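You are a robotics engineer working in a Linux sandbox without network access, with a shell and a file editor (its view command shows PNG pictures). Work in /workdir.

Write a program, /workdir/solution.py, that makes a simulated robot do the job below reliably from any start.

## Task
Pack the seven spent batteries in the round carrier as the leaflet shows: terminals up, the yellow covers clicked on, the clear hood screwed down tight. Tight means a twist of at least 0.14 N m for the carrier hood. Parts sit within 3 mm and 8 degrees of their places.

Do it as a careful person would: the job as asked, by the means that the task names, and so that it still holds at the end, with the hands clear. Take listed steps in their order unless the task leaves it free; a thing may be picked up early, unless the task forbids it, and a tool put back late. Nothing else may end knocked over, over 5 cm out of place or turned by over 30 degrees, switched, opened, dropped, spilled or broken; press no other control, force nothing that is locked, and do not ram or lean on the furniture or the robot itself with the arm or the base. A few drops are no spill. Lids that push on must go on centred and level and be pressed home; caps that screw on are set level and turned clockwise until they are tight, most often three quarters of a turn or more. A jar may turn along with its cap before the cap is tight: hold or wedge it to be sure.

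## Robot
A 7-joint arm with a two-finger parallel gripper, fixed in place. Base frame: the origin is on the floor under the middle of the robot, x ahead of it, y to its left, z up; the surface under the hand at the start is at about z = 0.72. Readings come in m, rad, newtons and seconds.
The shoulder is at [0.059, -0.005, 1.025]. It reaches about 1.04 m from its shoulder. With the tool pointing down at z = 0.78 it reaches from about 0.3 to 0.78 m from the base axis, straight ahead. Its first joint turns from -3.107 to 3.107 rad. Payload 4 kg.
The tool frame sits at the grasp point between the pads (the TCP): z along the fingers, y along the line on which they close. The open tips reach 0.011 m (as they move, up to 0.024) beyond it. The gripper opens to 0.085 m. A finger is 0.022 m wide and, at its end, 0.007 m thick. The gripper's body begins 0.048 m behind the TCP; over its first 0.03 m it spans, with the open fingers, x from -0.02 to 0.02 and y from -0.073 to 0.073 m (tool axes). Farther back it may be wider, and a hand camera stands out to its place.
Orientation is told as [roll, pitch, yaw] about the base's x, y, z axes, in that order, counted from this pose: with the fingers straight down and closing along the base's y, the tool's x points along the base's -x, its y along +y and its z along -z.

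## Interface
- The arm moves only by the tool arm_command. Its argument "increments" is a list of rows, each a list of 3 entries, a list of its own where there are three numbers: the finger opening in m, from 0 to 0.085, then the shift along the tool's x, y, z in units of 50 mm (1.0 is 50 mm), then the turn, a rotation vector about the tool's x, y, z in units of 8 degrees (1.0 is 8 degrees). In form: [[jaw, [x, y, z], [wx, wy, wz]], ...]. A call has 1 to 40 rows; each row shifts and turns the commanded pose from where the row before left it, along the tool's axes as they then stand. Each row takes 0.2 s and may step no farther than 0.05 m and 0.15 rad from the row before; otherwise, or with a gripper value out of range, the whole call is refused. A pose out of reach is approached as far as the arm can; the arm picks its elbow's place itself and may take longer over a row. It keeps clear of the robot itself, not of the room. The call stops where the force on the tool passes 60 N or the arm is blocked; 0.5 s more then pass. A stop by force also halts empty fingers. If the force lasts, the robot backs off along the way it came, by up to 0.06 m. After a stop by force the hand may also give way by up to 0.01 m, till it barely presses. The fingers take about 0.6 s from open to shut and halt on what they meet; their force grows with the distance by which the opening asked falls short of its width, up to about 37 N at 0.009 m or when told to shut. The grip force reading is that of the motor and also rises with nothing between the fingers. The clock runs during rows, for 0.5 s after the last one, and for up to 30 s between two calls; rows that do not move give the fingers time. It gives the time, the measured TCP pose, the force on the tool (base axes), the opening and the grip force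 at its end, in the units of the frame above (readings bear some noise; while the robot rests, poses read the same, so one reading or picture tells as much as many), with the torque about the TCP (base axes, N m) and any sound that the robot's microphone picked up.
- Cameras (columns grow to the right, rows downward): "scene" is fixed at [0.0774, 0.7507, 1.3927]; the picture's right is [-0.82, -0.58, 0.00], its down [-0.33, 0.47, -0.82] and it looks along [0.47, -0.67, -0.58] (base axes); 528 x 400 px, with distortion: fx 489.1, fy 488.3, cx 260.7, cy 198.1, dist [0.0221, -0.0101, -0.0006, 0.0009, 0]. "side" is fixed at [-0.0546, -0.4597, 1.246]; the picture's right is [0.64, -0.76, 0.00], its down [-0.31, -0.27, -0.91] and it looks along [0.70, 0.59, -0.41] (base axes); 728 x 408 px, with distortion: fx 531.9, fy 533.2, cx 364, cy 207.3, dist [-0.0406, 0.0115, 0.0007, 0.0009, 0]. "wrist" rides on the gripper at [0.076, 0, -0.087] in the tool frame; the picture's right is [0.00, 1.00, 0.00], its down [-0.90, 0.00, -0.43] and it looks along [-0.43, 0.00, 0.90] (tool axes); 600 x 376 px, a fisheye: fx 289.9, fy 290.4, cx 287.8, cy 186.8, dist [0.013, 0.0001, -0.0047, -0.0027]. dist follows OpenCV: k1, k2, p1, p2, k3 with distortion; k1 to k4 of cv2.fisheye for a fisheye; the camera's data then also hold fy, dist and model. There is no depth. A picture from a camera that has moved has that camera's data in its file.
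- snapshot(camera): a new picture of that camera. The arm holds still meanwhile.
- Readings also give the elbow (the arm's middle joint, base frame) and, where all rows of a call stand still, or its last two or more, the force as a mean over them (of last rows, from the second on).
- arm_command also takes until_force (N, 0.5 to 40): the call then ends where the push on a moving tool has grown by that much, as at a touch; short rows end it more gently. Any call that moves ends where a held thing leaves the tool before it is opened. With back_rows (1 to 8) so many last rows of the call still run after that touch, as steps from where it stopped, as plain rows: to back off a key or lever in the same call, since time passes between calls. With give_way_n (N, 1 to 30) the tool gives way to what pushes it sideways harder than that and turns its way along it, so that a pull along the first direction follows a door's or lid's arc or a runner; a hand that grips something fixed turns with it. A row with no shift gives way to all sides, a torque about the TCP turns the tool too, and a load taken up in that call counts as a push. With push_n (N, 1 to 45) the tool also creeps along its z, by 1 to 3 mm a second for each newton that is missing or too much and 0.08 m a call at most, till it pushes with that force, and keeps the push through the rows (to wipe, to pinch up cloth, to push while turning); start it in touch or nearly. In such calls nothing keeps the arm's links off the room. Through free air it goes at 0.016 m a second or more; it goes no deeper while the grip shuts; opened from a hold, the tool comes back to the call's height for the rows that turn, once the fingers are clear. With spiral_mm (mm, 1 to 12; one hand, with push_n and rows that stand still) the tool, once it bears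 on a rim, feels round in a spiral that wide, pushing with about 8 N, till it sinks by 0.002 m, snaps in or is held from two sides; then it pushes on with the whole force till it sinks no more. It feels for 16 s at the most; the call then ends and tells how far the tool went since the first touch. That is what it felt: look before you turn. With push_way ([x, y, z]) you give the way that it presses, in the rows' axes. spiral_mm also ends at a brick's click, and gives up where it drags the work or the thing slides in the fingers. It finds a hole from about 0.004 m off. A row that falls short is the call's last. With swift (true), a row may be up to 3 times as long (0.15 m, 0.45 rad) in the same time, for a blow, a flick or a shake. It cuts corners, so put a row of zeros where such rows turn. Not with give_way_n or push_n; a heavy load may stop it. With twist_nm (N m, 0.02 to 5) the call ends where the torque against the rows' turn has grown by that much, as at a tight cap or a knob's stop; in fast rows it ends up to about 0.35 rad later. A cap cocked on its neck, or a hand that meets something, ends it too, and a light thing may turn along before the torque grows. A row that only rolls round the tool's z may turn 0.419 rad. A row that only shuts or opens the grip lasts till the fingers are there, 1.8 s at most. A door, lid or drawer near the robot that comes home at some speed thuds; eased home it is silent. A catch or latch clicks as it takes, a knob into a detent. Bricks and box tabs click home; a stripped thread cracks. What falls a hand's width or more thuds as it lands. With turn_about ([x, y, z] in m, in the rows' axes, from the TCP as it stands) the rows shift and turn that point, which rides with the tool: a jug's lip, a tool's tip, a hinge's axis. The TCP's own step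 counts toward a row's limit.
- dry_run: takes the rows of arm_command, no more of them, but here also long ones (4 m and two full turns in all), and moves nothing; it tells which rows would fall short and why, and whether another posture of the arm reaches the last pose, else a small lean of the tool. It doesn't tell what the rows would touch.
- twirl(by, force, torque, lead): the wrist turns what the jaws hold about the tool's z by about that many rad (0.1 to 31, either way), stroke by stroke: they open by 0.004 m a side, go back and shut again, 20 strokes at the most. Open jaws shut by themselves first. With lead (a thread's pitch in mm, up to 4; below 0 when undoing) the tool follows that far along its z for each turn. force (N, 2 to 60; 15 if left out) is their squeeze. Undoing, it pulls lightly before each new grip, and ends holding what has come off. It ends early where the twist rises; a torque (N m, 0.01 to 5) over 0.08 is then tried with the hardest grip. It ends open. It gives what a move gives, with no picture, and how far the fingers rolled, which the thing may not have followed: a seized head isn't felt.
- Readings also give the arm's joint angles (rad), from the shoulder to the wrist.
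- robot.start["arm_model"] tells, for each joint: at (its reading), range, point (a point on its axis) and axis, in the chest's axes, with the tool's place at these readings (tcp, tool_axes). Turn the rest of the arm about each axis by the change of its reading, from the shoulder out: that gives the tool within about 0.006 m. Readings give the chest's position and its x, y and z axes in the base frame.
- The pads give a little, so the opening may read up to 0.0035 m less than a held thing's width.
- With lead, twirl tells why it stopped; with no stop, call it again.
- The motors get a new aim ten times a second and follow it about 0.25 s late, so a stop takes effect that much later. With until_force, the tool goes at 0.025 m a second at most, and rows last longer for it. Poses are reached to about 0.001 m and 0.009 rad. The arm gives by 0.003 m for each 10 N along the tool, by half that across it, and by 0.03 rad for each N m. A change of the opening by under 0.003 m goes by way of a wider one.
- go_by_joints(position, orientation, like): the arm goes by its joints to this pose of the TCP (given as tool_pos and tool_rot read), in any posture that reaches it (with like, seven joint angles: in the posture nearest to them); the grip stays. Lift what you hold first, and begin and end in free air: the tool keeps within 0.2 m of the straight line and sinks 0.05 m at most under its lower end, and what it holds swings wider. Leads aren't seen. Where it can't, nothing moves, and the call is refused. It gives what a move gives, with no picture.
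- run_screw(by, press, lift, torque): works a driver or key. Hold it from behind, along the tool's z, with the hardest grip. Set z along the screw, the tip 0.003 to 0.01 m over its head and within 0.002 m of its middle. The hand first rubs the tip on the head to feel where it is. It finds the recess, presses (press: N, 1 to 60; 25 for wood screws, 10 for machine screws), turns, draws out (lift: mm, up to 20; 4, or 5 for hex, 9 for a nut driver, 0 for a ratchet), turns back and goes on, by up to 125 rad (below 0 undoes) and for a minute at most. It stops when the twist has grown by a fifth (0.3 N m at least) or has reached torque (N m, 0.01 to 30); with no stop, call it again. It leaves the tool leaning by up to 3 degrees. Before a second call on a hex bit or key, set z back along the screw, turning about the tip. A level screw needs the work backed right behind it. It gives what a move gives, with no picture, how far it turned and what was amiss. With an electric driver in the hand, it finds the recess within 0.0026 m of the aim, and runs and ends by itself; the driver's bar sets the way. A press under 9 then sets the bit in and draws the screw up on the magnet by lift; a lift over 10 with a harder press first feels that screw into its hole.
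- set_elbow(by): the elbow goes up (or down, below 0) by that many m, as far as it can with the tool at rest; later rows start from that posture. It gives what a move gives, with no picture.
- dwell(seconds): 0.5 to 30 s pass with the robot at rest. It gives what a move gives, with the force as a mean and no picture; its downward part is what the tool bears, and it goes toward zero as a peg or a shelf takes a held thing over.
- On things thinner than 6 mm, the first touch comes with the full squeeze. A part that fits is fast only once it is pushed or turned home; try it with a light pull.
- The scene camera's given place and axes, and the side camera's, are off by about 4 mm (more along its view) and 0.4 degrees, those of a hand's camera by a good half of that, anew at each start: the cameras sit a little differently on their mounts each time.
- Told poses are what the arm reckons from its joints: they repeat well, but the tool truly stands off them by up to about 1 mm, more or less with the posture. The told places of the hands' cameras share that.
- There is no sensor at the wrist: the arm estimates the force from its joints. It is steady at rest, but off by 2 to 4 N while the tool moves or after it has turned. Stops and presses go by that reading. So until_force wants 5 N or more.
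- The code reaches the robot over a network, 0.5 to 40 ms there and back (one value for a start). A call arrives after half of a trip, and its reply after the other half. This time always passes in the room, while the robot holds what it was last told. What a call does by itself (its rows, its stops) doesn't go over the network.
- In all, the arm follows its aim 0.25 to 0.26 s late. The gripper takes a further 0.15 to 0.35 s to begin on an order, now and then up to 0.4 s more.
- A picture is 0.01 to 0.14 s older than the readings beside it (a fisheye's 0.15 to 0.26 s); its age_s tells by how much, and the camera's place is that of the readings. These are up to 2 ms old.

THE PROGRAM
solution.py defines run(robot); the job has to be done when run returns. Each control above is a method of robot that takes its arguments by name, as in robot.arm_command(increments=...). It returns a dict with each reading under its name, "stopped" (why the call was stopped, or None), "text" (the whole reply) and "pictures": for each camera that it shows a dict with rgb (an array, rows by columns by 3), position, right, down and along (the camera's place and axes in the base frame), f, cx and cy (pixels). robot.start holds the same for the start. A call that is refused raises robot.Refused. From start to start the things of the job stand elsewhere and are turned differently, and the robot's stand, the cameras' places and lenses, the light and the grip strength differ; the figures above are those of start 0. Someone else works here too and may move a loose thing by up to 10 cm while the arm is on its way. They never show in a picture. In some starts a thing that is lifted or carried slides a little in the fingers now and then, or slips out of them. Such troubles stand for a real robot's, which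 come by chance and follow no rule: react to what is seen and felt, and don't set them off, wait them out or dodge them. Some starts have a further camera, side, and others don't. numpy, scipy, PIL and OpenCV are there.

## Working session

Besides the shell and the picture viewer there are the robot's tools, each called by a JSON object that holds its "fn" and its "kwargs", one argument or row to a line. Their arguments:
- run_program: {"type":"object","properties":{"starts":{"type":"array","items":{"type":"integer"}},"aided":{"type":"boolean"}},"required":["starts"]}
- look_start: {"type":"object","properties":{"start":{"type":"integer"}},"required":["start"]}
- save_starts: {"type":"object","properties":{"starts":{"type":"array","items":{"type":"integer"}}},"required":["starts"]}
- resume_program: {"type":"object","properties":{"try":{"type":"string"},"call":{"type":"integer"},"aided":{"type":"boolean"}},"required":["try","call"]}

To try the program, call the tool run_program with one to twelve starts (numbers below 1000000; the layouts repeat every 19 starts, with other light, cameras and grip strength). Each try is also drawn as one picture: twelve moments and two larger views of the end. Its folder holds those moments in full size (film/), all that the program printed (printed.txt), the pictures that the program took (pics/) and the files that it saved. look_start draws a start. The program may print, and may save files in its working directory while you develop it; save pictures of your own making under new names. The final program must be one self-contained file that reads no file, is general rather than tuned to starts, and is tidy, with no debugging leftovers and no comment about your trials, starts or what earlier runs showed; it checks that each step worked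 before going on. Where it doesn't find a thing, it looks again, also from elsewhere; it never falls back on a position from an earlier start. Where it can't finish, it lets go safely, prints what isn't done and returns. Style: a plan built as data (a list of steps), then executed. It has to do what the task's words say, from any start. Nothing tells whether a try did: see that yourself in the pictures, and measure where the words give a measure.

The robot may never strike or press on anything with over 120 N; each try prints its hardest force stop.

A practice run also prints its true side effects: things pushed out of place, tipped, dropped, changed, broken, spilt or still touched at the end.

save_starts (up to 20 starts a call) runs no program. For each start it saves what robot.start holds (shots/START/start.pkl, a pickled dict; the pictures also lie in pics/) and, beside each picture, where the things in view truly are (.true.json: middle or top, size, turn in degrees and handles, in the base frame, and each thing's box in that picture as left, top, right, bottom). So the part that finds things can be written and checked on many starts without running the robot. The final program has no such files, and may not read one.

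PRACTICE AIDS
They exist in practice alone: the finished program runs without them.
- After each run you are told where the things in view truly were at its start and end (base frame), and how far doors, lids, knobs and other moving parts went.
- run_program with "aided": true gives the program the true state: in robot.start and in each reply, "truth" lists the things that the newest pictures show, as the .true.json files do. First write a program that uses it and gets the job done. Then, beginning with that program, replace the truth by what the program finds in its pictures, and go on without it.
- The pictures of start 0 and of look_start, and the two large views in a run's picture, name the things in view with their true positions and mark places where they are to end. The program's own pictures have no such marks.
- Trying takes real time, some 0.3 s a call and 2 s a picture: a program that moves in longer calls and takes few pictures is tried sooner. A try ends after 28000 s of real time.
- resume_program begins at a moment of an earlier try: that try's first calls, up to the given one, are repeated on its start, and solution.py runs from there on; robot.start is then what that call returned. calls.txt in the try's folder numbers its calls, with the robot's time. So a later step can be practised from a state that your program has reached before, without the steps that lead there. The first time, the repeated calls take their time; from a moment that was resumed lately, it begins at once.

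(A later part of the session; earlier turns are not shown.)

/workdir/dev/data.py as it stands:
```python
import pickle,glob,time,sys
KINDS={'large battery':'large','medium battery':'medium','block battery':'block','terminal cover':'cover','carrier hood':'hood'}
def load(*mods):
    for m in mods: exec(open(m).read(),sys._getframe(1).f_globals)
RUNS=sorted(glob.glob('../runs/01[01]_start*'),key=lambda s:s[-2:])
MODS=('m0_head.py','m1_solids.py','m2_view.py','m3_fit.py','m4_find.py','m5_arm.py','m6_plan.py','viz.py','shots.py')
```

```bash
cd /workdir/dev; ls; wc -l m*.py; cat m0_head.py m3_fit.py
```

```text
am.py
base.py
brief.sh
cal.pkl
collect.py
data.py
dbg.py
drops.py
e1.py
e2.py
e2h.py
e3.py
e4.py
fitc.py
found.pkl
m0_head.py
m1_solids.py
m2_view.py
m3_fit.py
m4_find.py
m5_arm.py
m6_plan.py
m7_job.py
mk.sh
shots.py
sub.py
t1.py
t10.py
t11.py
t12.py
t13.py
t14.py
t15.py
t16.py
t17.py
t18.py
t19.py
t2.py
t20.py
t21.py
t22.py
t23.py
t24.py
t25.py
t3.py
t4.py
t5.py
t6.py
t7.py
t8.py
t9.py
viz.py
  142 m0_head.py
  196 m1_solids.py
  106 m2_view.py
  298 m3_fit.py
  328 m4_find.py
  122 m5_arm.py
  128 m6_plan.py
  448 m7_job.py
 1768 total
"""Pack the battery carrier as its leaflet shows and screw the hood down.

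Everything is found with the hand camera by fitting models of the parts to its pictures.
The job is the list of steps that make_plan() builds; Job.execute() works through it.
Poses are 4 x 4 matrices in the base frame; lengths are in metres, angles in radians.
"""
import itertools
from collections import namedtuple
from dataclasses import dataclass, field
from functools import cached_property, lru_cache, partial

import cv2
import numpy as np
from scipy.optimize import least_squares
from scipy.spatial.transform import Rotation

# ---------------------------------------------------------------- the kit's measures

BENCH_Z = 0.72                      # the told height of the bench; refined by looking
BOARD = (0.21, 0.61, 0.009)         # the board's x points at the leaflet
LEAFLET_FOOT, LEAFLET_BACK = 0.118, 0.31
LEAFLET_HALF_WIDTH, LEAFLET_LENGTH, LEAFLET_LEAN = 0.214, 0.30, np.radians(28)
BENCH_FRONT, WORK_AREA_Y = -0.17, (-0.54, 0.46)

SOCKETS = ("large", "block", "medium", "block", "large", "block", "medium")
SOCKET_RING, DISC_RADIUS = 0.057, 0.088
FLOOR_Z, RIM_Z, POST_Z = 0.010, 0.028, 0.100    # over the carrier's underside
SOCKET_INNER = {"large": (0.0170,), "medium": (0.0132,), "block": (0.01375, 0.00925)}
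SOCKET_WALL = 0.0032

# A part's frame lies in its middle (the hood's: in its knob), z towards its terminals or closed side.
SIZE = {
    "large": (0.0332, 0.0332, 0.0615),
    "medium": (0.0254, 0.0254, 0.0500),
    "block": (0.0265, 0.0175, 0.0485),
    "cover": (0.0310, 0.0222, 0.0165),
    "hood": (0.1690, 0.1690, 0.1000),
}
CELLS = ("large", "medium")
ROUND = CELLS + ("hood",)
COVER_TOP = 0.0045                  # a clicked cover's top over the block battery's terminals
KNOB_FLATS, KNOB_HEIGHT = 0.0333, 0.018
HOOD_DROP = SIZE["hood"][2] - KNOB_HEIGHT / 2   # from the knob's middle down to the hood's rim
HOOD_WALL = 0.073
THREAD_PITCH, THREAD_TRAVEL = 0.00125, 0.005
TIGHT = 0.14                        # N m

UP = np.array([0.0, 0.0, 1.0])
OPEN, SHUT = 0.085, 0.0


class Trouble(Exception):
    """An attempt at a step did not work; the step may be tried again."""


# ---------------------------------------------------------------- poses


def turn(vector):
    return Rotation.from_rotvec(vector).as_matrix()


def turn_vector(matrix):
    return Rotation.from_matrix(matrix).as_rotvec()


def pose(position=(0, 0, 0), rotation=np.eye(3)):
    """Build one pose or a stack of them."""
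    position, rotation = np.asarray(position, float), np.asarray(rotation, float)
    out = np.zeros(np.broadcast_shapes(position.shape[:-1], rotation.shape[:-2]) + (4, 4))
    out[..., :3, :3], out[..., :3, 3], out[..., 3, 3] = rotation, position, 1.0
    return out


def spin(axis, angle):
    """Rotation matrices about the axis with the given index."""
    angle = np.asarray(angle, float)
    i, j = (axis + 1) % 3, (axis + 2) % 3
    out = np.zeros(angle.shape + (3, 3))
    out[..., axis, axis] = 1.0
    out[..., i, i] = out[..., j, j] = np.cos(angle)
    out[..., j, i], out[..., i, j] = np.sin(angle), -np.sin(angle)
    return out


def inverse(frame):
    rotation = np.swapaxes(frame[..., :3, :3], -1, -2)
    return pose(-(rotation @ frame[..., :3, 3:])[..., 0], rotation)


def apply(frame, points):
    """Points (n, 3), given in a frame or in each of a stack of frames, in the base frame."""
    return np.asarray(points) @ np.swapaxes(frame[..., :3, :3], -1, -2) + frame[..., None, :3, 3]


def shifted(frame, shift):
    return pose(frame[..., :3, 3] + shift, frame[..., :3, :3])


def backed_off(tool, distance):
    return shifted(tool, -np.asarray(distance)[..., None] * tool[..., :3, 2])


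def turned(frame, angle):
    """The frame turned about its own z."""
    return frame @ pose(rotation=spin(2, angle))


def heading(frame):
    return np.arctan2(frame[..., 1, 0], frame[..., 0, 0])


def tilt(frame):
    return np.arccos(np.clip(frame[..., 2, 2], -1, 1))


def length(vector):
    return np.sqrt(np.einsum("...i,...i", vector, vector))


def unit(vector):
    return vector / (length(vector)[..., None] + 1e-12)


def wrap(angle):
    return (angle + np.pi) % (2 * np.pi) - np.pi


def gap(a, b):
    return length(a[..., :3, 3] - b[..., :3, 3])


def grid(*axes):
    return np.array(list(itertools.product(*axes)), float)


FLIP = spin(0, np.pi)               # turns an upright frame into a tool that points down


def pointing_down(camera_heading, pitch=0.0):
    """Tool axes with the hand camera on the given side; a negative pitch lowers the camera."""
    return spin(2, camera_heading) @ FLIP @ spin(1, pitch)


# ---------------------------------------------------------------- fitting shapes to pictures

# Edges carry a point, a step along them, the normals and colours of the faces to their left and
# right, and their weight as a crease. Spots are samples of faces: point, area vector and colour.
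Shape = namedtuple("Shape", "points steps normals colours creases spots areas spot_colours")
RANDOM = np.random.default_rng(0)


def polygon(radius, corners=24, centre=(0, 0)):
    angles = 2 * np.pi * np.arange(corners) / corners
    return centre + radius * np.column_stack([np.cos(angles), np.sin(angles)])


def rectangle(half_x, half_y):
    return np.array([(1, -1), (1, 1), (-1, 1), (-1, -1)]) * [half_x, half_y]


def along(start, end, spacing):
    count = max(1, round(np.linalg.norm(end - start) / spacing))
    return [(start + (end - start) * (i + 0.5) / count, (end - start) / count) for i in range(count)]


def sides_of(outline, z):
    corners = np.column_stack([outline, np.full(len(outline), z)])
    return list(zip(corners, np.roll(corners, -1, 0)))


def marking(outline, z, left, right=NONE, normal=UP, spacing=0.005, weight=1.0):
    """The edges of an outline that is drawn on a level face."""
    return [(point, step, (normal, normal), (left, right), weight)
            for start, end in sides_of(outline, z) for point, step in along(start, end, spacing)], []


def prism(outline, levels, colours, ends, spacing=0.005):
    """The edges and spots of an upright prism; colours are given by band, or by band and side."""
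    count, edges, spots = len(outline), [], []
    colours = np.broadcast_to(np.reshape(colours, (len(levels) - 1, -1)), (len(levels) - 1, count))
    middle = outline.mean(0)
    for side, (start, end) in enumerate(sides_of(outline, 0.0)):
        normal = unit(np.cross(end - start, UP))
        before = unit(np.cross(start - np.append(outline[side - 1], 0), UP))
        faces = [(-UP, ends[0])] + [(normal, colour) for colour in colours[:, side]] + [(UP, ends[1])]
        for z, below, above in zip(levels, faces, faces[1:]):
            weight = 1.0 if below[1] != above[1] else 0.4 * (z in (levels[0], levels[-1]))
            edges += [(point + z * UP, step, (above[0], below[0]), (above[1], below[1]), weight)
                      for point, step in along(start, end, spacing) if weight]
        for band, (low, high) in enumerate(zip(levels, levels[1:])):
            pair = colours[band, side - 1], colours[band, side]
            for rise, step in along(low * UP, high * UP, 1.5 * spacing):
                edges.append((start + rise, step, (before, normal), pair, 0.4 * (count <= 8)))
                spots += [(point + rise, np.cross(width, step), pair[1])
                          for point, width in along(start, end, 1.5 * spacing)]
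        for point, width in along(start, end, 1.5 * spacing):
            spoke = point - np.append(middle, 0)
            for z, normal, colour in (levels[0], -UP, ends[0]), (levels[-1], UP, ends[1]):
                spots.append((point - 0.3 * spoke + z * UP, normal * np.cross(spoke, width)[2] / 2, colour))
    return edges, spots


def shape_of(*pieces):
    edges = [edge for piece in pieces for edge in piece[0]]
    spots = [spot for piece in pieces for spot in piece[1] if spot[2] != NONE]
    return Shape(*(np.array(column, np.float32) for rows in (edges, spots) for column in zip(*rows)))


def cell_shape(kind, colour):
    radius, _, half = np.array(SIZE[kind]) / 2
    shoulder = half - 0.002
    levels = -half, shoulder - 0.42 * half, shoulder
    return shape_of(prism(polygon(radius), levels, (colour, SILVER), (SILVER, SILVER)))


def block_shape():
    x, y, half = np.array(SIZE["block"]) / 2 - (0.0004, 0.0005, 0.0002)     # less its rounded edges
    shoulder = half - 0.003
    terminals = [marking(polygon(0.0033, 10, (side * 0.0064, 0)), half - 0.0002, SILVER, BLACK) for side in (1, -1)]
    return shape_of(prism(rectangle(x, y), (-half, shoulder - 0.009, shoulder),
                          [(BLACK,) * 4, (BLACK, SILVER) * 2], (BLACK, BLACK), 0.0035), *terminals)


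def cover_shape():
    x, y, half = np.array(SIZE["cover"]) / 2
    return shape_of(prism(rectangle(x, y), (-half, half), YELLOW, (YELLOW, YELLOW), 0.0035))


def hood_shape():
    radius, half = SIZE["hood"][0] / 2, KNOB_HEIGHT / 2
    knob = polygon(KNOB_FLATS / 2 / np.cos(np.pi / 8), 8)
    wall = prism(polygon(radius, 36), (-HOOD_DROP, HOOD_WALL - HOOD_DROP), NONE, (NONE, NONE), 0.015)
    return shape_of(prism(knob, (-half, half), RED, (RED, RED), 0.0035), wall)


def socket_outline(index, half):
    outline = polygon(half[0], 18) if SOCKETS[index] in ROUND else rectangle(*half[:2])
    return apply(socket_frame(index), np.column_stack([outline, np.zeros(len(outline))]))[:, :2]


def carrier_shape():
    rims = [marking(socket_outline(index, np.add(SOCKET_INNER[kind], wall))[::sense], RIM_Z, RED, spacing=0.006)
            for index, kind in enumerate(SOCKETS) for wall, sense in ((SOCKET_WALL, 1), (0, -1))]
    return shape_of(*rims, prism(polygon(DISC_RADIUS, 60), (0, 0.008), BLACK, (NONE, BLACK), 0.01))


def packed_shape():
    """What shows of the packed carrier through the hood: the covers and the tops of the cells."""
    pieces = []
    for index, kind in enumerate(SOCKETS):
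        top = FLOOR_Z + SIZE[kind][2]
        if kind in CELLS:
            pieces.append(marking(socket_outline(index, np.array(SIZE[kind]) / 2), top - 0.002, NONE))
        else:
            levels = top + COVER_TOP - np.array([SIZE["cover"][2], 0])
            pieces.append(prism(socket_outline(index, np.array(SIZE["cover"]) / 2), levels, YELLOW, (YELLOW, YELLOW)))
    return shape_of(*pieces)


SHAPES = {
    "large": cell_shape("large", BLUE),
    "medium": cell_shape("medium", GREEN),
    "block": block_shape(),
    "cover": cover_shape(),
    "hood": hood_shape(),
    "carrier": carrier_shape(),
    "packed": packed_shape(),
    "board": shape_of(prism(rectangle(BOARD[0] / 2, BOARD[1] / 2), (-BOARD[2], 0), NONE, (NONE, WOOD), 0.012)),
}

# From coarse to fine: the blur, and the weights of contrast, colour change and face colour.
STAGES = ((0.003, (0.40, 0.30, 0.30)), (0.0012, (0.60, 0.20, 0.20)), (0.0, (0.80, 0.12, 0.08)))
# For a part's top face: the ratio of dark to light above which it is plain, and the worth of its being patchy.
PATCHY = {"block": (0.6, 0.5), "cover": (0.7, -0.5)}


def leftward(steps):
    return unit(steps[..., ::-1] * np.float32([1, -1]))


def evidence(view, mask, shape, frames, blur):
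    """For each frame and each of three cues: its sum, the weight in view and the whole weight."""
    local = (inverse(view.frame) @ frames).astype(np.float32)
    eye = inverse(local)[:, :3, 3].astype(np.float32)
    pixel = np.linalg.norm(eye[0]) / view.focal[0]
    level = int(np.clip(np.round(np.log2(max(blur / pixel, 1))), 0, 2))

    facing = np.einsum("fk,esk->fes", eye, shape.normals) > (shape.points[:, None] * shape.normals).sum(-1)
    weight = np.where(facing.all(-1), shape.creases, facing.any(-1))
    used = weight.any(0)
    facing, colours, points = facing[:, used], shape.colours[used], shape.points[used]
    pixels = view.lens(apply(local, points))
    steps = 10 * (view.lens(apply(local, points + 0.1 * shape.steps[used])) - pixels)
    weight = weight[:, used] * length(steps)
    reach = np.float32(2 ** level)
    sides = [pixels + sense * reach * leftward(steps) for sense in (1, -1)]
    ends = [pixels + sense * reach * unit(steps) for sense in (1, -1)]
    left, right, ahead, behind = (sample(view.maps(level)[0], place) for place in sides + ends)
    contrast = np.maximum(length(left - right) - 0.8 * length(ahead - behind), 0)
    if blur:
        contrast = (contrast / (0.05 * length(left + right) + 4)) ** 2
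    else:
        contrast /= 0.1 * length(left + right) + 10
    change = coloured = 0
    for face in (0, 1):
        own = facing[..., face] & (colours[:, face] != NONE) & ~(facing.all(-1) & (colours[:, 0] == colours[:, 1]))
        inside, outside = (view.likeness(side, colours[:, face], level) for side in (sides[face], sides[1 - face]))
        change, coloured = change + own * (inside - outside), coloured + own
    seen = sample(mask, pixels)

    sight = eye[:, None] - shape.spots
    area = np.maximum((sight * shape.areas).sum(-1), 0) / length(sight) ** 3
    spots = view.lens(apply(local, shape.spots))
    cues = ((contrast / (contrast + 1), weight, seen),
            (change / np.maximum(coloured, 1), weight * (coloured > 0), seen),
            (view.likeness(spots, shape.spot_colours, level), area * pixel, sample(mask, spots)))
    return np.array([[(value * share * shown).sum(-1), (share * shown).sum(-1), share.sum(-1)]
                     for value, share, shown in cues])


class Match:
    """Compares a shape with some views; each view comes with the mask of what it shows."""

    def __init__(self, kind, sights):
        self.kind, self.sights = kind, sights

    def sums(self, frames, stage):
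        return sum(evidence(view, mask, SHAPES[self.kind], frames, STAGES[stage][0]) for view, mask in self.sights)

    def score(self, frames, stage):
        total, seen, whole = np.moveaxis(self.sums(frames, stage), 1, 0)
        return np.array(STAGES[stage][1]) @ (total / (0.95 * seen + 0.05 * whole + 1e-12))

    def quality(self, frame):
        return float(self.score(frame[None], 1)[0])

    def merit(self, frame):
        """The quality, with the evidence for which end is which: terminals and hollows make a face patchy."""
        if self.kind not in PATCHY:
            return self.quality(frame)
        face = apply(frame, grid(np.linspace(-0.7, 0.7, 9), np.linspace(-0.7, 0.7, 7), [0.95]) * SIZE[self.kind] / 2)
        (even, worth), total, weight = PATCHY[self.kind], 0.0, 2.0
        for view, mask in self.sights:
            pixels, facing = view.project(face), unit((view.told - frame)[:3, 3]) @ frame[:3, 2]
            if facing > 0.3 and sample(mask, pixels).all():
                dark, light = np.percentile(sample(view.maps(0)[0], pixels).sum(1), (10, 90))
                share = facing ** 2 / view.distance(frame)
                total, weight = total + share * (even - dark / (light + 1e-6)), weight + share
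        return self.quality(frame) + worth * total / weight

    def prominence(self, frame):
        """How many times better the shape matches in this pose than a little beside it."""
        beside = shifted(frame, np.column_stack([polygon(0.008, 12), np.zeros(12)]))
        return self.quality(frame) / max(np.median(self.score(beside, 1)), 0.005)

    def shown(self, frame):
        """The share of the shape's outline that is in view."""
        _, seen, whole = self.sums(frame[None], 1)[0, :, 0]
        return float(seen / (whole + 1e-12))

    def refine(self, seed, spread, stages=(0, 0, 1, 1, 1, 2, 2, 2), settle=None, axes=np.eye(3), stiffness=0.0):
        """Search round the seed, with the given spread of shifts along and turns about the axes."""
        spread = np.array(spread)
        free = np.flatnonzero(spread)

        def frames_at(draws):
            moves = np.zeros((len(draws), 6))
            moves[:, free] = draws * spread[free]
            frames = pose(seed[:3, 3] + moves[:, :3] @ axes.T, turn(moves[:, 3:] @ axes.T) @ seed[:3, :3])
            return settle(frames) if settle else frames

        count = 16 * len(free)
        shares = np.log(count // 5 + 1) - np.log(np.arange(1, count // 5 + 1))
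        shares /= shares.sum()
        mean, scatter = np.zeros(len(free)), np.eye(len(free))
        for stage in stages:
            draws = RANDOM.multivariate_normal(mean, scatter, count)
            draws[0] = mean
            scores = self.score(frames_at(draws), stage) - stiffness * np.log1p(draws ** 2).sum(1)
            best = draws[np.argsort(-scores)[:len(shares)]]
            scatter = 0.2 * scatter + 0.8 * (shares * (best - mean).T) @ (best - mean)
            mean = shares @ best
        return frames_at(mean[None])[0]


def rim_edges(view, carrier, reach):
    """Where the picture shows the sockets' rims: model points, pixels and the normals there."""
    shape = SHAPES["carrier"]
    rims = shape.colours[:, 0] == RED
    points = shape.points[rims]
    pixels = view.project(apply(carrier, points))
    normals = leftward(view.project(apply(carrier, points + 0.1 * shape.steps[rims])) - pixels)
    offsets = np.arange(-reach - 0.75, reach + 0.8, 0.25)
    red = cv2.GaussianBlur(np.float32(view.rgb[..., 0]), (0, 0), 0.6)
    profile = sample(red, pixels[:, None] + offsets[:, None] * normals[:, None])
    slope = profile[:, 4:] - profile[:, :-4]
    peak = slope[:, 1:-1].argmax(1) + 1
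    before, at, after = (slope[np.arange(len(peak)), peak + shift] for shift in (-1, 0, 1))
    found = offsets[peak + 2] + 0.125 * (before - after) / np.minimum(before - 2 * at + after, -1e-6)
    good = (at >= np.maximum(before, after)) & (at > 6) & (sample(view.clear, pixels) > 0)
    return points[good], (pixels + found[:, None] * normals)[good], normals[good]


def calibrate(views, rough):
    """Fit the camera's mount and the carrier to views from all round; gives the carrier and the miss in pixels."""
    seen_at = [Match("carrier", [(view, view.clear)]).refine(rough, (0.004, 0.004, 0.002, 0, 0, 0.03)) for view in views]
    spreads = np.r_[[0.003] * 3, [0.005] * 3, 0.05, 0.05, 0.002, 0.2, [0.0004] * 3 * len(views)]
    fit, first = np.zeros(len(spreads)), pose(np.append(rough[:2, 3], BENCH_Z + BOARD[2]), rough[:3, :3])

    def unpack(scaled):
        values = scaled * spreads
        carrier = pose(first[:3, 3] + values[6:9], spin(2, heading(first) + values[9]))
        return pose(values[:3], turn(values[3:6])), carrier, shifted(carrier, values[10:].reshape(-1, 3))

    def misses(scaled, edges):
        mount, _, carriers = unpack(scaled)
        return np.concatenate([((view.lens(apply(inverse(view.told @ mount) @ frame, points)) - pixels) * normals).sum(1)
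                               for view, frame, (points, pixels, normals) in zip(views, carriers, edges)] + [scaled])

    for reach in (2.0, 1.5):
        edges = [rim_edges(view, frame, reach) for view, frame in zip(views, seen_at)]
        fit = least_squares(misses, fit, args=(edges,), loss="soft_l1", f_scale=0.5, max_nfev=12).x
        views[0].camera.mount, carrier, seen_at = unpack(fit)
    return carrier, float(np.median(np.abs(misses(fit, edges))))


def fit_hold(kind, hold, view):
    """How a part sits in the fingers: about as it was gripped, unless the view shows it slid or reversed."""
    match, axes = Match(kind, [(view, view.clear)]), view.tool[:3, :3]
    close = partial(match.refine, spread=(0.001, 0.0006, 0.0004, 0, 0.02, 0), stages=(1, 1, 2, 2, 2, 2), axes=axes,
                    stiffness=0.01)
    swung = view.tool @ pose(rotation=spin(1, np.radians([0, 0, -17, 17]))) @ hold
    frames = np.array([close(view.tool @ hold)] + [
        match.refine(seed, (0.004, 0.001, 0.005, 0, 0.12, 0), axes=axes, stiffness=0.003) for seed in swung])
    frame = frames[(match.score(frames, 2) + [0.03, 0, 0, 0, 0]).argmax()]
    if kind != "hood":
        reverse = close(frame @ pose(rotation=FLIP))
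        frame = reverse if match.merit(reverse) > match.merit(frame) + 0.08 else frame
    return inverse(view.tool) @ frame
```

```bash
cd /workdir/dev; cat t25.py; cat t24.py
```

```text
from data import *
load(*MODS)
import resource
M={}
for run in runs('013','014')[::2]:
    for k,s in enumerate(shots_of(run),1):
        if s['held'] and s['by']=='offer' and s['held'][0]!='hood':
            kind,h=s['held']; v=shot(run,k); r=fit_hold(kind,h,v); f=v.tool@r; m=Match(kind,[(v,v.clear)])
            g=m.refine(f@pose(rotation=FLIP),(0.001, 0.0006, 0.0004, 0, 0.02, 0),(1,1,2,2,2,2),axes=v.tool[:3,:3],stiffness=.01)
            t=truth_of(v,kind,f[:3,3]); M.setdefault(kind,[]).append((round(m.merit(f)-m.merit(g),2),run[-2:],k,bool(r[:3,2]@h[:3,2]<0),round(np.linalg.norm(f[:3,3]-t['centre'])*1000,1)))
for k,E in M.items(): print(k,len(E),sorted(E)[:4],np.median([e[0] for e in E]),[e for e in E if e[3] or e[4]>3])
v=shot('014_start52',35); print('52/35 reversed',fit_hold('block',v.s['held'][1],v)[:3,2]@v.s['held'][1][:3,2])
v=shot('014_start52',34); p=v.S.loose('block')[0]; z=p.frame[:3,2]; print(v.S.sharpen(p,v),z@p.frame[:3,2])
vs=[shot('014_start50',k) for k in (26,27,28)]; S=vs[0].S; t0=time.time(); print(S.missing()); C=S.candidates_on_carrier('medium',vs,4); print([c[:3,3].round(3) for c in C],time.time()-t0)
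S.add_parts([('medium',c) for c in C],vs); p=S.parts[-1]; print(p.kind,p.frame[:3,3],np.degrees(tilt(p.frame)),p.quality,time.time()-t0)
class A: kinematics=Kinematics(pickle.load(open(glob.glob('../shots/*/start.pkl')[0],'rb'))); joints=np.array([0,.7,0,1.3,0,1.1,0])
g=choose_grasp(S,p,A); print(g.cost,g.detours,g.opening,g.tool is not None and np.degrees(tilt(g.tool))); print(choose_rest(S,p,g,A).round(2))
print(resource.getrusage(0).ru_maxrss//1024)
from data import *
load(*MODS)
C=[]
for run in runs('012','013','014'):
    for k,s in enumerate(shots_of(run),1):
        if s['held'] and s['by']=='offer':
            kind=s['held'][0]; f=s['tool']@s['held'][1]; c=f[:3,3]-.041*(kind=='hood')*f[:3,2]
            T=[t for t in s['truth'] if KINDS.get(t['name'])==kind]
            if not T: continue
            t=min(T,key=lambda t:np.linalg.norm(t['centre']-c))
            if .004<np.linalg.norm(t['centre']-c)<.04 or 6<abs(t['tilt']-np.degrees(tilt(f)))<60: C.append((run,k,kind,t))
def fit2(kind, hold, view):
    match, seed, axes = Match(kind, [(view, view.clear)]), view.tool @ hold, view.tool[:3, :3]
    near = match.refine(seed, (0.001, 0.0006, 0.0004, 0, 0.02, 0), (1, 1, 2, 2, 2, 2), axes=axes, stiffness=0.01)
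    x, z, pitch = grid(np.arange(-0.012, 0.013, 0.003), np.arange(-0.004, 0.025, 0.004), np.radians(np.arange(-24, 25, 4))).T
    slides = view.tool @ pose(hold[:3, 3] + np.column_stack([x, 0 * x, z]), spin(1, pitch) @ hold[:3, :3])
    slid = [match.refine(slides[i], (0.002, 0.0007, 0.002, 0, 0.05, 0), (0,1,1,1,2,2,2,2), axes=axes) for i in np.argsort(-match.score(slides, 0))[:6]]
    frames = np.array([near] + slid)
    return inverse(view.tool) @ frames[(match.score(frames, 2) + 0.03*(np.arange(len(frames))==0)).argmax()]
for run,k,kind,t in C:
    v=shot(run,k); h=v.s['held'][1]; o=[]
    for fn in fit_hold,fit2:
        t0=time.time(); f=v.tool@fn(kind,h,v); c=f[:3,3]-.041*(kind=='hood')*f[:3,2]
        o+=[((c-t['centre'])*1000).round(1),round(np.degrees(tilt(f))),round(Match(kind,[(v,v.clear)]).score(f[None],2)[0],2)]
    print(run[-10:],k,kind,'true',((t['centre']-(v.tool@h)[:3,3])@v.tool[:3,:3]*1000).round(),t['tilt'],'|',*o,round(time.time()-t0,1))
```

```bash
cd /workdir/dev; cat m1_solids.py m2_view.py
```

```text
# ---------------------------------------------------------------- solids and the hand


class Solid:
    """A box, or a cylinder about z, given by the pose of its middle and its full size."""

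    def __init__(self, frame, size, round_=False):
        self.frame, self.half, self.round = frame, np.asarray(size, float) / 2, round_

    def distance(self, points):
        local = np.abs((points - self.frame[:3, 3]) @ self.frame[:3, :3])
        over = local - self.half
        if self.round:
            over = np.stack([np.hypot(local[..., 0], local[..., 1]) - self.half[0], over[..., 2]], -1)
        return np.linalg.norm(np.maximum(over, 0), axis=-1) + np.minimum(over.max(-1), 0)

    def surface(self, spacing):
        axes = [np.linspace(-h, h, int(np.ceil(2 * h / spacing)) + 1) for h in self.half]
        points = grid(*axes)
        points = points[(np.abs(points) > self.half - 1e-9).any(1)]
        if self.round:
            radius = np.linalg.norm(points[:, :2], axis=1, keepdims=True) + 1e-12
            points[:, :2] *= np.abs(points[:, :2]).max(1, keepdims=True) / radius
        return apply(self.frame, points)

    @cached_property
    def outline(self):
        return self.surface(self.half.max() / 2)


def box(x, y, z, round_=False, frame=np.eye(4)):
    """The solid that spans the given ranges of a frame."""
    spans = np.array([x, y, z], float)
    return Solid(frame @ pose(spans.mean(1)), np.abs(spans[:, 1] - spans[:, 0]), round_)


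def tip_reach(opening):
    """How far the finger tips stand beyond the TCP; the fingers swing on links as they close."""
    return np.sqrt(0.0575 ** 2 - (opening / 2 - 0.0057) ** 2) - 0.033


def finger_solids(opening):
    tip, inner = tip_reach(opening), opening / 2
    sections = [
        (0.011, (inner, inner + 0.0075), (tip - 0.030, tip)),
        (0.0135, (inner, inner + 0.014), (tip - 0.042, tip - 0.030)),
        (0.0195, (inner + 0.001, inner + 0.031), (tip - 0.060, tip - 0.042)),
        (0.0195, (0.005, max(inner + 0.031, 0.063)), (-0.095, tip - 0.060)),
    ]
    return [box((-half, half), side * np.array(y), z) for half, y, z in sections for side in (1, -1)]


HAND_BODY = [
    box((-0.038, 0.038), (-0.043, 0.043), (-0.15, -0.070)),
    box((-0.047, 0.047), (-0.047, 0.047), (-0.35, -0.15), round_=True),
    box((0.040, 0.085), (-0.047, 0.047), (-0.185, -0.145)),
    Solid(pose((0.083, 0, -0.100), spin(1, -0.445)), (0.034, 0.034, 0.032)),
]
HAND_BODY_POINTS = np.vstack([solid.surface(0.016) for solid in HAND_BODY])


@lru_cache(None)
def hand_points(opening):
    """Points on the hand's surface, in the tool frame."""
    solids = finger_solids(opening)
    return np.vstack([s.surface(0.006) for s in solids[:4]] + [s.surface(0.013) for s in solids[4:]]
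                     + [HAND_BODY_POINTS])


def clearance(points, frames, solids, enough=0.03):
    """For each frame, how far the points that ride on it stay from the solids, up to enough."""
    cloud = apply(frames, points).astype(np.float32)
    nearest = np.full(cloud.shape[:-1], enough, np.float32)
    for solid in solids:
        extent = np.abs(solid.frame[:3, :3]) @ solid.half + enough
        near = cloud[..., 2] < solid.frame[2, 3] + extent[2]
        for axis in (0, 1):
            near &= np.abs(cloud[..., axis] - solid.frame[axis, 3]) < extent[axis]
        if near.any():
            nearest[near] = np.minimum(nearest[near], solid.distance(cloud[near]))
    return nearest.min(-1)


def part_solids(kind, frame):
    if kind != "hood":
        return [Solid(frame, SIZE[kind], kind in ROUND)]
    radius = SIZE[kind][0] / 2
    return [box((-radius, radius), (-radius, radius), (-HOOD_DROP, -KNOB_HEIGHT / 2), True, frame),
            Solid(frame, (KNOB_FLATS, KNOB_FLATS, KNOB_HEIGHT), True)]


def socket_frame(index):
    """A socket's floor in the carrier's frame, with x pointing outwards."""
    rotation = spin(2, 2 * np.pi * index / len(SOCKETS))
    return pose(rotation[:, 0] * SOCKET_RING + FLOOR_Z * UP, rotation)


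def carrier_solids(frame):
    solids = [box((-DISC_RADIUS, DISC_RADIUS), (-DISC_RADIUS, DISC_RADIUS), (0, FLOOR_Z), True, frame),
              box((-0.005, 0.005), (-0.005, 0.005), (0, POST_Z), True, frame)]
    for index, kind in enumerate(SOCKETS):
        x, y = SOCKET_INNER[kind][0] + SOCKET_WALL, SOCKET_INNER[kind][-1] + SOCKET_WALL
        solids.append(box((-x, x), (-y, y), (0, RIM_Z - FLOOR_Z), kind in ROUND, frame @ socket_frame(index)))
    return solids


def leaflet_solid(board):
    sheet = board @ pose((LEAFLET_FOOT, 0, -BOARD[2]), spin(1, LEAFLET_LEAN))
    return box((0, 0.02), (-LEAFLET_HALF_WIDTH, LEAFLET_HALF_WIDTH), (0, LEAFLET_LENGTH), frame=sheet)


def ground_solids(board):
    """The bench and the board; board is the middle of its top."""
    x, y, thickness = BOARD[0] / 2, BOARD[1] / 2, BOARD[2]
    return [box((BENCH_FRONT, 1), (-2, 2), (-0.1, -thickness), frame=board),
            box((-x, x), (-y, y), (-0.1, 0), frame=board)]


def backdrop_solids(board):
    """The leaflet and all that stands behind it."""
    return [leaflet_solid(board), box((LEAFLET_BACK, 1), (-2, 2), (-0.1, 0.28), frame=board)]


# ---------------------------------------------------------------- the arm's postures


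class Kinematics:
    """The arm as ball joint, elbow and ball joint: close enough to choose postures and paths."""

    SWIVELS = np.radians([0, -12, 12, -25, 25, -40, 40])

    def __init__(self, start):
        model = start["arm_model"]
        points = np.array(model["point"] + [model["tcp"]]) + start["chest position"]
        self.shoulder = np.array([points[0, 0], points[0, 1], points[1, 2]])
        self.links = np.linalg.norm(np.diff(points[1::2], axis=0), axis=1)
        self.low, self.high = np.array(model["range"]).T

    def forward(self, q):
        upper = spin(2, q[..., 0]) @ spin(1, q[..., 1])
        fore = upper @ spin(2, -q[..., 2]) @ spin(1, q[..., 3])
        hand = fore @ spin(2, -q[..., 4]) @ spin(1, q[..., 5]) @ spin(2, np.pi - q[..., 6])
        position = self.shoulder + sum(length * link[..., 2] for length, link in zip(self.links, (upper, fore, hand)))
        return pose(position, hand)

    def postures(self, tools):
        """All postures (n, k, 7) for n tool poses, and how awkward each is (inf: it is none)."""
        a, b, c = self.links
        axis = (tools[:, :3, 3] - c * tools[:, :3, 2] - self.shoulder)[:, None]
        span = np.linalg.norm(axis, axis=-1, keepdims=True)
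        axis = axis / span
        side = unit(np.cross(UP, axis))
        out = np.cross(axis, side) * np.cos(self.SWIVELS)[:, None] + side * np.sin(self.SWIVELS)[:, None]
        lift = np.arccos(np.clip((a * a + span ** 2 - b * b) / (2 * a * span), -1, 1))
        upper = axis * np.cos(lift) + out * np.sin(lift)
        fore = unit(axis * span - a * upper)
        ahead = np.where((upper * axis)[..., :2].sum(-1) < 0, -1.0, 1.0)
        q1 = np.arctan2(ahead * upper[..., 1], ahead * upper[..., 0])
        q2 = ahead * np.arccos(upper[..., 2])
        frame = spin(2, q1) @ spin(1, q2)
        fore = np.einsum("...ji,...j->...i", frame, fore)
        q3, q4 = -np.arctan2(fore[..., 1], fore[..., 0]), np.arccos(np.clip(fore[..., 2], -1, 1))
        frame = frame @ spin(2, -q3) @ spin(1, q4)
        wrist = np.swapaxes(frame, -1, -2) @ tools[:, None, :3, :3] @ spin(2, np.pi)
        q5 = -np.arctan2(wrist[..., 1, 2], wrist[..., 0, 2])
        q6 = np.arccos(np.clip(wrist[..., 2, 2], -1, 1))
        q7 = -np.arctan2(wrist[..., 2, 1], -wrist[..., 2, 0])
        q = np.concatenate([np.stack([q1, q2, q3, q4, q5, q6, q7], -1),
                            np.stack([q1, q2, q3, q4, wrap(q5 + np.pi), -q6, wrap(q7 + np.pi)], -1)], 1)
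        room = np.minimum(q - self.low, self.high - q)
        awkward = (np.tile(np.abs(self.SWIVELS), 2) + 0.3 * np.abs(q[..., 2]) + 0.5 * np.abs(q[..., 4])
                   + 3 * np.maximum(0.45 - room, 0).sum(-1) + 2 * np.maximum(0.3 - np.abs(q[..., 5]), 0))
        return q, np.where((room.min(-1) > 0.12) & (span[..., 0] < a + b - 0.007), awkward, np.inf)

    def best(self, tools, near=None):
        """The handiest posture for each tool pose and its cost, with the way from near counted."""
        q, cost = self.postures(tools)
        if near is not None:
            cost = cost + 0.3 * np.abs(q - near).max(-1)
        choice = np.arange(len(q)), cost.argmin(1)
        return q[choice], cost[choice]

    def nearest(self, tool, near):
        q = self.postures(tool[None])[0][0]
        return q[np.abs(q - near).sum(-1).argmin()]

    def drawn_in(self, tools, height=0.0, pull=0.0):
        """The tool poses raised to a height and drawn towards the base as far as asked or needed."""
        tools = shifted(tools, np.maximum(height - tools[:, 2, 3], 0)[:, None] * UP)
        wrist = tools[:, :3, 3] - self.links[2] * tools[:, :3, 2] - self.shoulder
        radius = np.linalg.norm(wrist[:, :2], axis=1)
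        reach = np.sqrt(np.maximum((self.links[:2].sum() - 0.0075) ** 2 - wrist[:, 2] ** 2, 0.01))
        excess = np.maximum(radius - np.minimum(reach, radius.max() - pull), 0)
        return shifted(tools, -(excess / radius)[:, None] * wrist * [1, 1, 0])


# ---------------------------------------------------------------- pictures

NONE, RED, YELLOW, BLUE, GREEN, BLACK, SILVER, WOOD = range(8)
WOOD_RGB = np.array([170.0, 138.0, 99.0])       # the board in a balanced picture


def ramp(value, zero, one):
    return np.clip((value - zero) / (one - zero), 0, 1)


def colour_classes(rgb):
    """How much each pixel of a balanced picture looks like each of the kit's colours."""
    r, g, b = np.log(np.moveaxis(rgb, -1, 0) + np.float32(4))
    light = np.maximum(np.maximum(r, g), b) - np.log(np.float32(174))
    r, b = r - g, b - g
    red = ramp(r, 0.35, 0.7) * ramp(b, -0.6, -0.35)
    yellow = ramp(b, -0.5, -0.85) * ramp(r, -0.15, 0) * ramp(r, 0.55, 0.4) * ramp(light, -1.7, -1.3)
    blue = ramp(b - r - 0.25 * ramp(light, -0.9, -0.4), -0.2, 0.08)
    green = ramp(np.maximum(r, b), 0.04, -0.12) * ramp(r + b, -0.1, -0.3)
    blue *= 1 - green
    black = ramp(light - 0.45 * ramp(b - r, -0.3, -0.1), -0.4, -1.4) * (1 - np.maximum(green, red)) * (1 - yellow)
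    black *= ramp(b - r, 0.35, 0.15)
    silver = ramp(np.hypot(r, b), 0.25, 0.12) * ramp(light, -1.0, -0.6)
    wood = ramp(np.hypot(r - 0.2, b + 0.33), 0.2, 0.1) * ramp(light, -0.5, -0.25)
    return np.stack([np.zeros_like(red), red, yellow, blue, green, black, silver, wood])


def sample(image, pixels):
    pixels = np.asarray(pixels, np.float32)
    rows = pixels.reshape(-1, pixels.shape[-2], 2)
    return cv2.remap(image, rows, None, cv2.INTER_LINEAR).reshape(pixels.shape[:-1] + image.shape[2:])


@dataclass
class Camera:
    """What is learnt about the hand camera: how it sits on its mount, and its colour balance."""

    mount: np.ndarray = field(default_factory=lambda: np.eye(4))
    gain: np.ndarray = field(default_factory=lambda: np.ones(3))


class View:
    """One picture of the hand camera, with the hand's own outline masked."""

    def __init__(self, picture, tool, opening, camera):
        self.rgb, self.tool, self.camera = picture["rgb"], tool, camera
        axes = Rotation.from_matrix(np.column_stack([picture[key] for key in ("right", "down", "along")]))
        self.told = pose(picture["position"], axes.as_matrix())
        self.focal = np.float32([picture["f"], picture["fy"]])
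        self.centre = np.float32([picture["cx"], picture["cy"]])
        self.distortion = np.float32(picture["dist"])
        self.cache = self.cached_gain = None
        self.clear = np.zeros(self.rgb.shape[:2], np.uint8)
        cv2.circle(self.clear, self.centre.astype(int).tolist(), int(1.02 * self.focal[0]), 1, -1)
        self.clear = self.without(finger_solids(opening), tool)
        self.clear[:4] = self.clear[-4:] = self.clear[:, :4] = self.clear[:, -4:] = 0

    @property
    def frame(self):
        return self.told @ self.camera.mount

    def distance(self, frame):
        return gap(self.told, frame)

    def lens(self, local):
        """The pixels of points in the camera's frame."""
        radius = np.hypot(local[..., 0], local[..., 1]) + 1e-9
        angle = np.arctan2(radius, local[..., 2])
        square, k = np.minimum(angle, 1.2) ** 2, self.distortion
        stretch = angle * (1 + square * (k[0] + square * (k[1] + square * (k[2] + square * k[3])))) / radius
        return local[..., :2] * stretch[..., None] * self.focal + self.centre

    def project(self, points):
        frame = self.frame
        return self.lens((points - frame[:3, 3]) @ frame[:3, :3])

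    def without(self, solids, frame=np.eye(4)):
        """The mask of the pixels that neither the hand nor one of the solids covers."""
        mask = self.clear.copy()
        for solid in solids:
            points = apply(frame, solid.outline)
            if ((points - self.told[:3, 3]) @ self.told[:3, 2]).max() > 0:
                hull = cv2.convexHull(np.int32(self.project(points).round()))
                cv2.fillConvexPoly(mask, hull, 0)
                cv2.polylines(mask, [hull], True, 0, 3)
        return mask

    def maps(self, level):
        """The balanced picture and its colour classes, one under the other, blurred to a level."""
        if self.cached_gain is not self.camera.gain:
            self.cache, self.cached_gain = {}, self.camera.gain
        if level not in self.cache:
            balanced = cv2.GaussianBlur(self.rgb * np.float32(self.camera.gain), (0, 0), 0.6)
            classes = np.uint8(255 * colour_classes(balanced)).reshape(-1, balanced.shape[1])
            if level:
                balanced, classes = (cv2.GaussianBlur(image, (0, 0), 2.0 ** (level - 1))
                                     for image in (balanced, classes))
            self.cache[level] = balanced, classes
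        return self.cache[level]

    def likeness(self, pixels, colours, level):
        """How much the pixels look like the colours given for them, from 0 to 1."""
        rows = np.stack([np.zeros_like(colours), colours], -1) * np.float32(len(self.rgb))
        return sample(self.maps(level)[1], pixels + rows) / np.float32(255)
```

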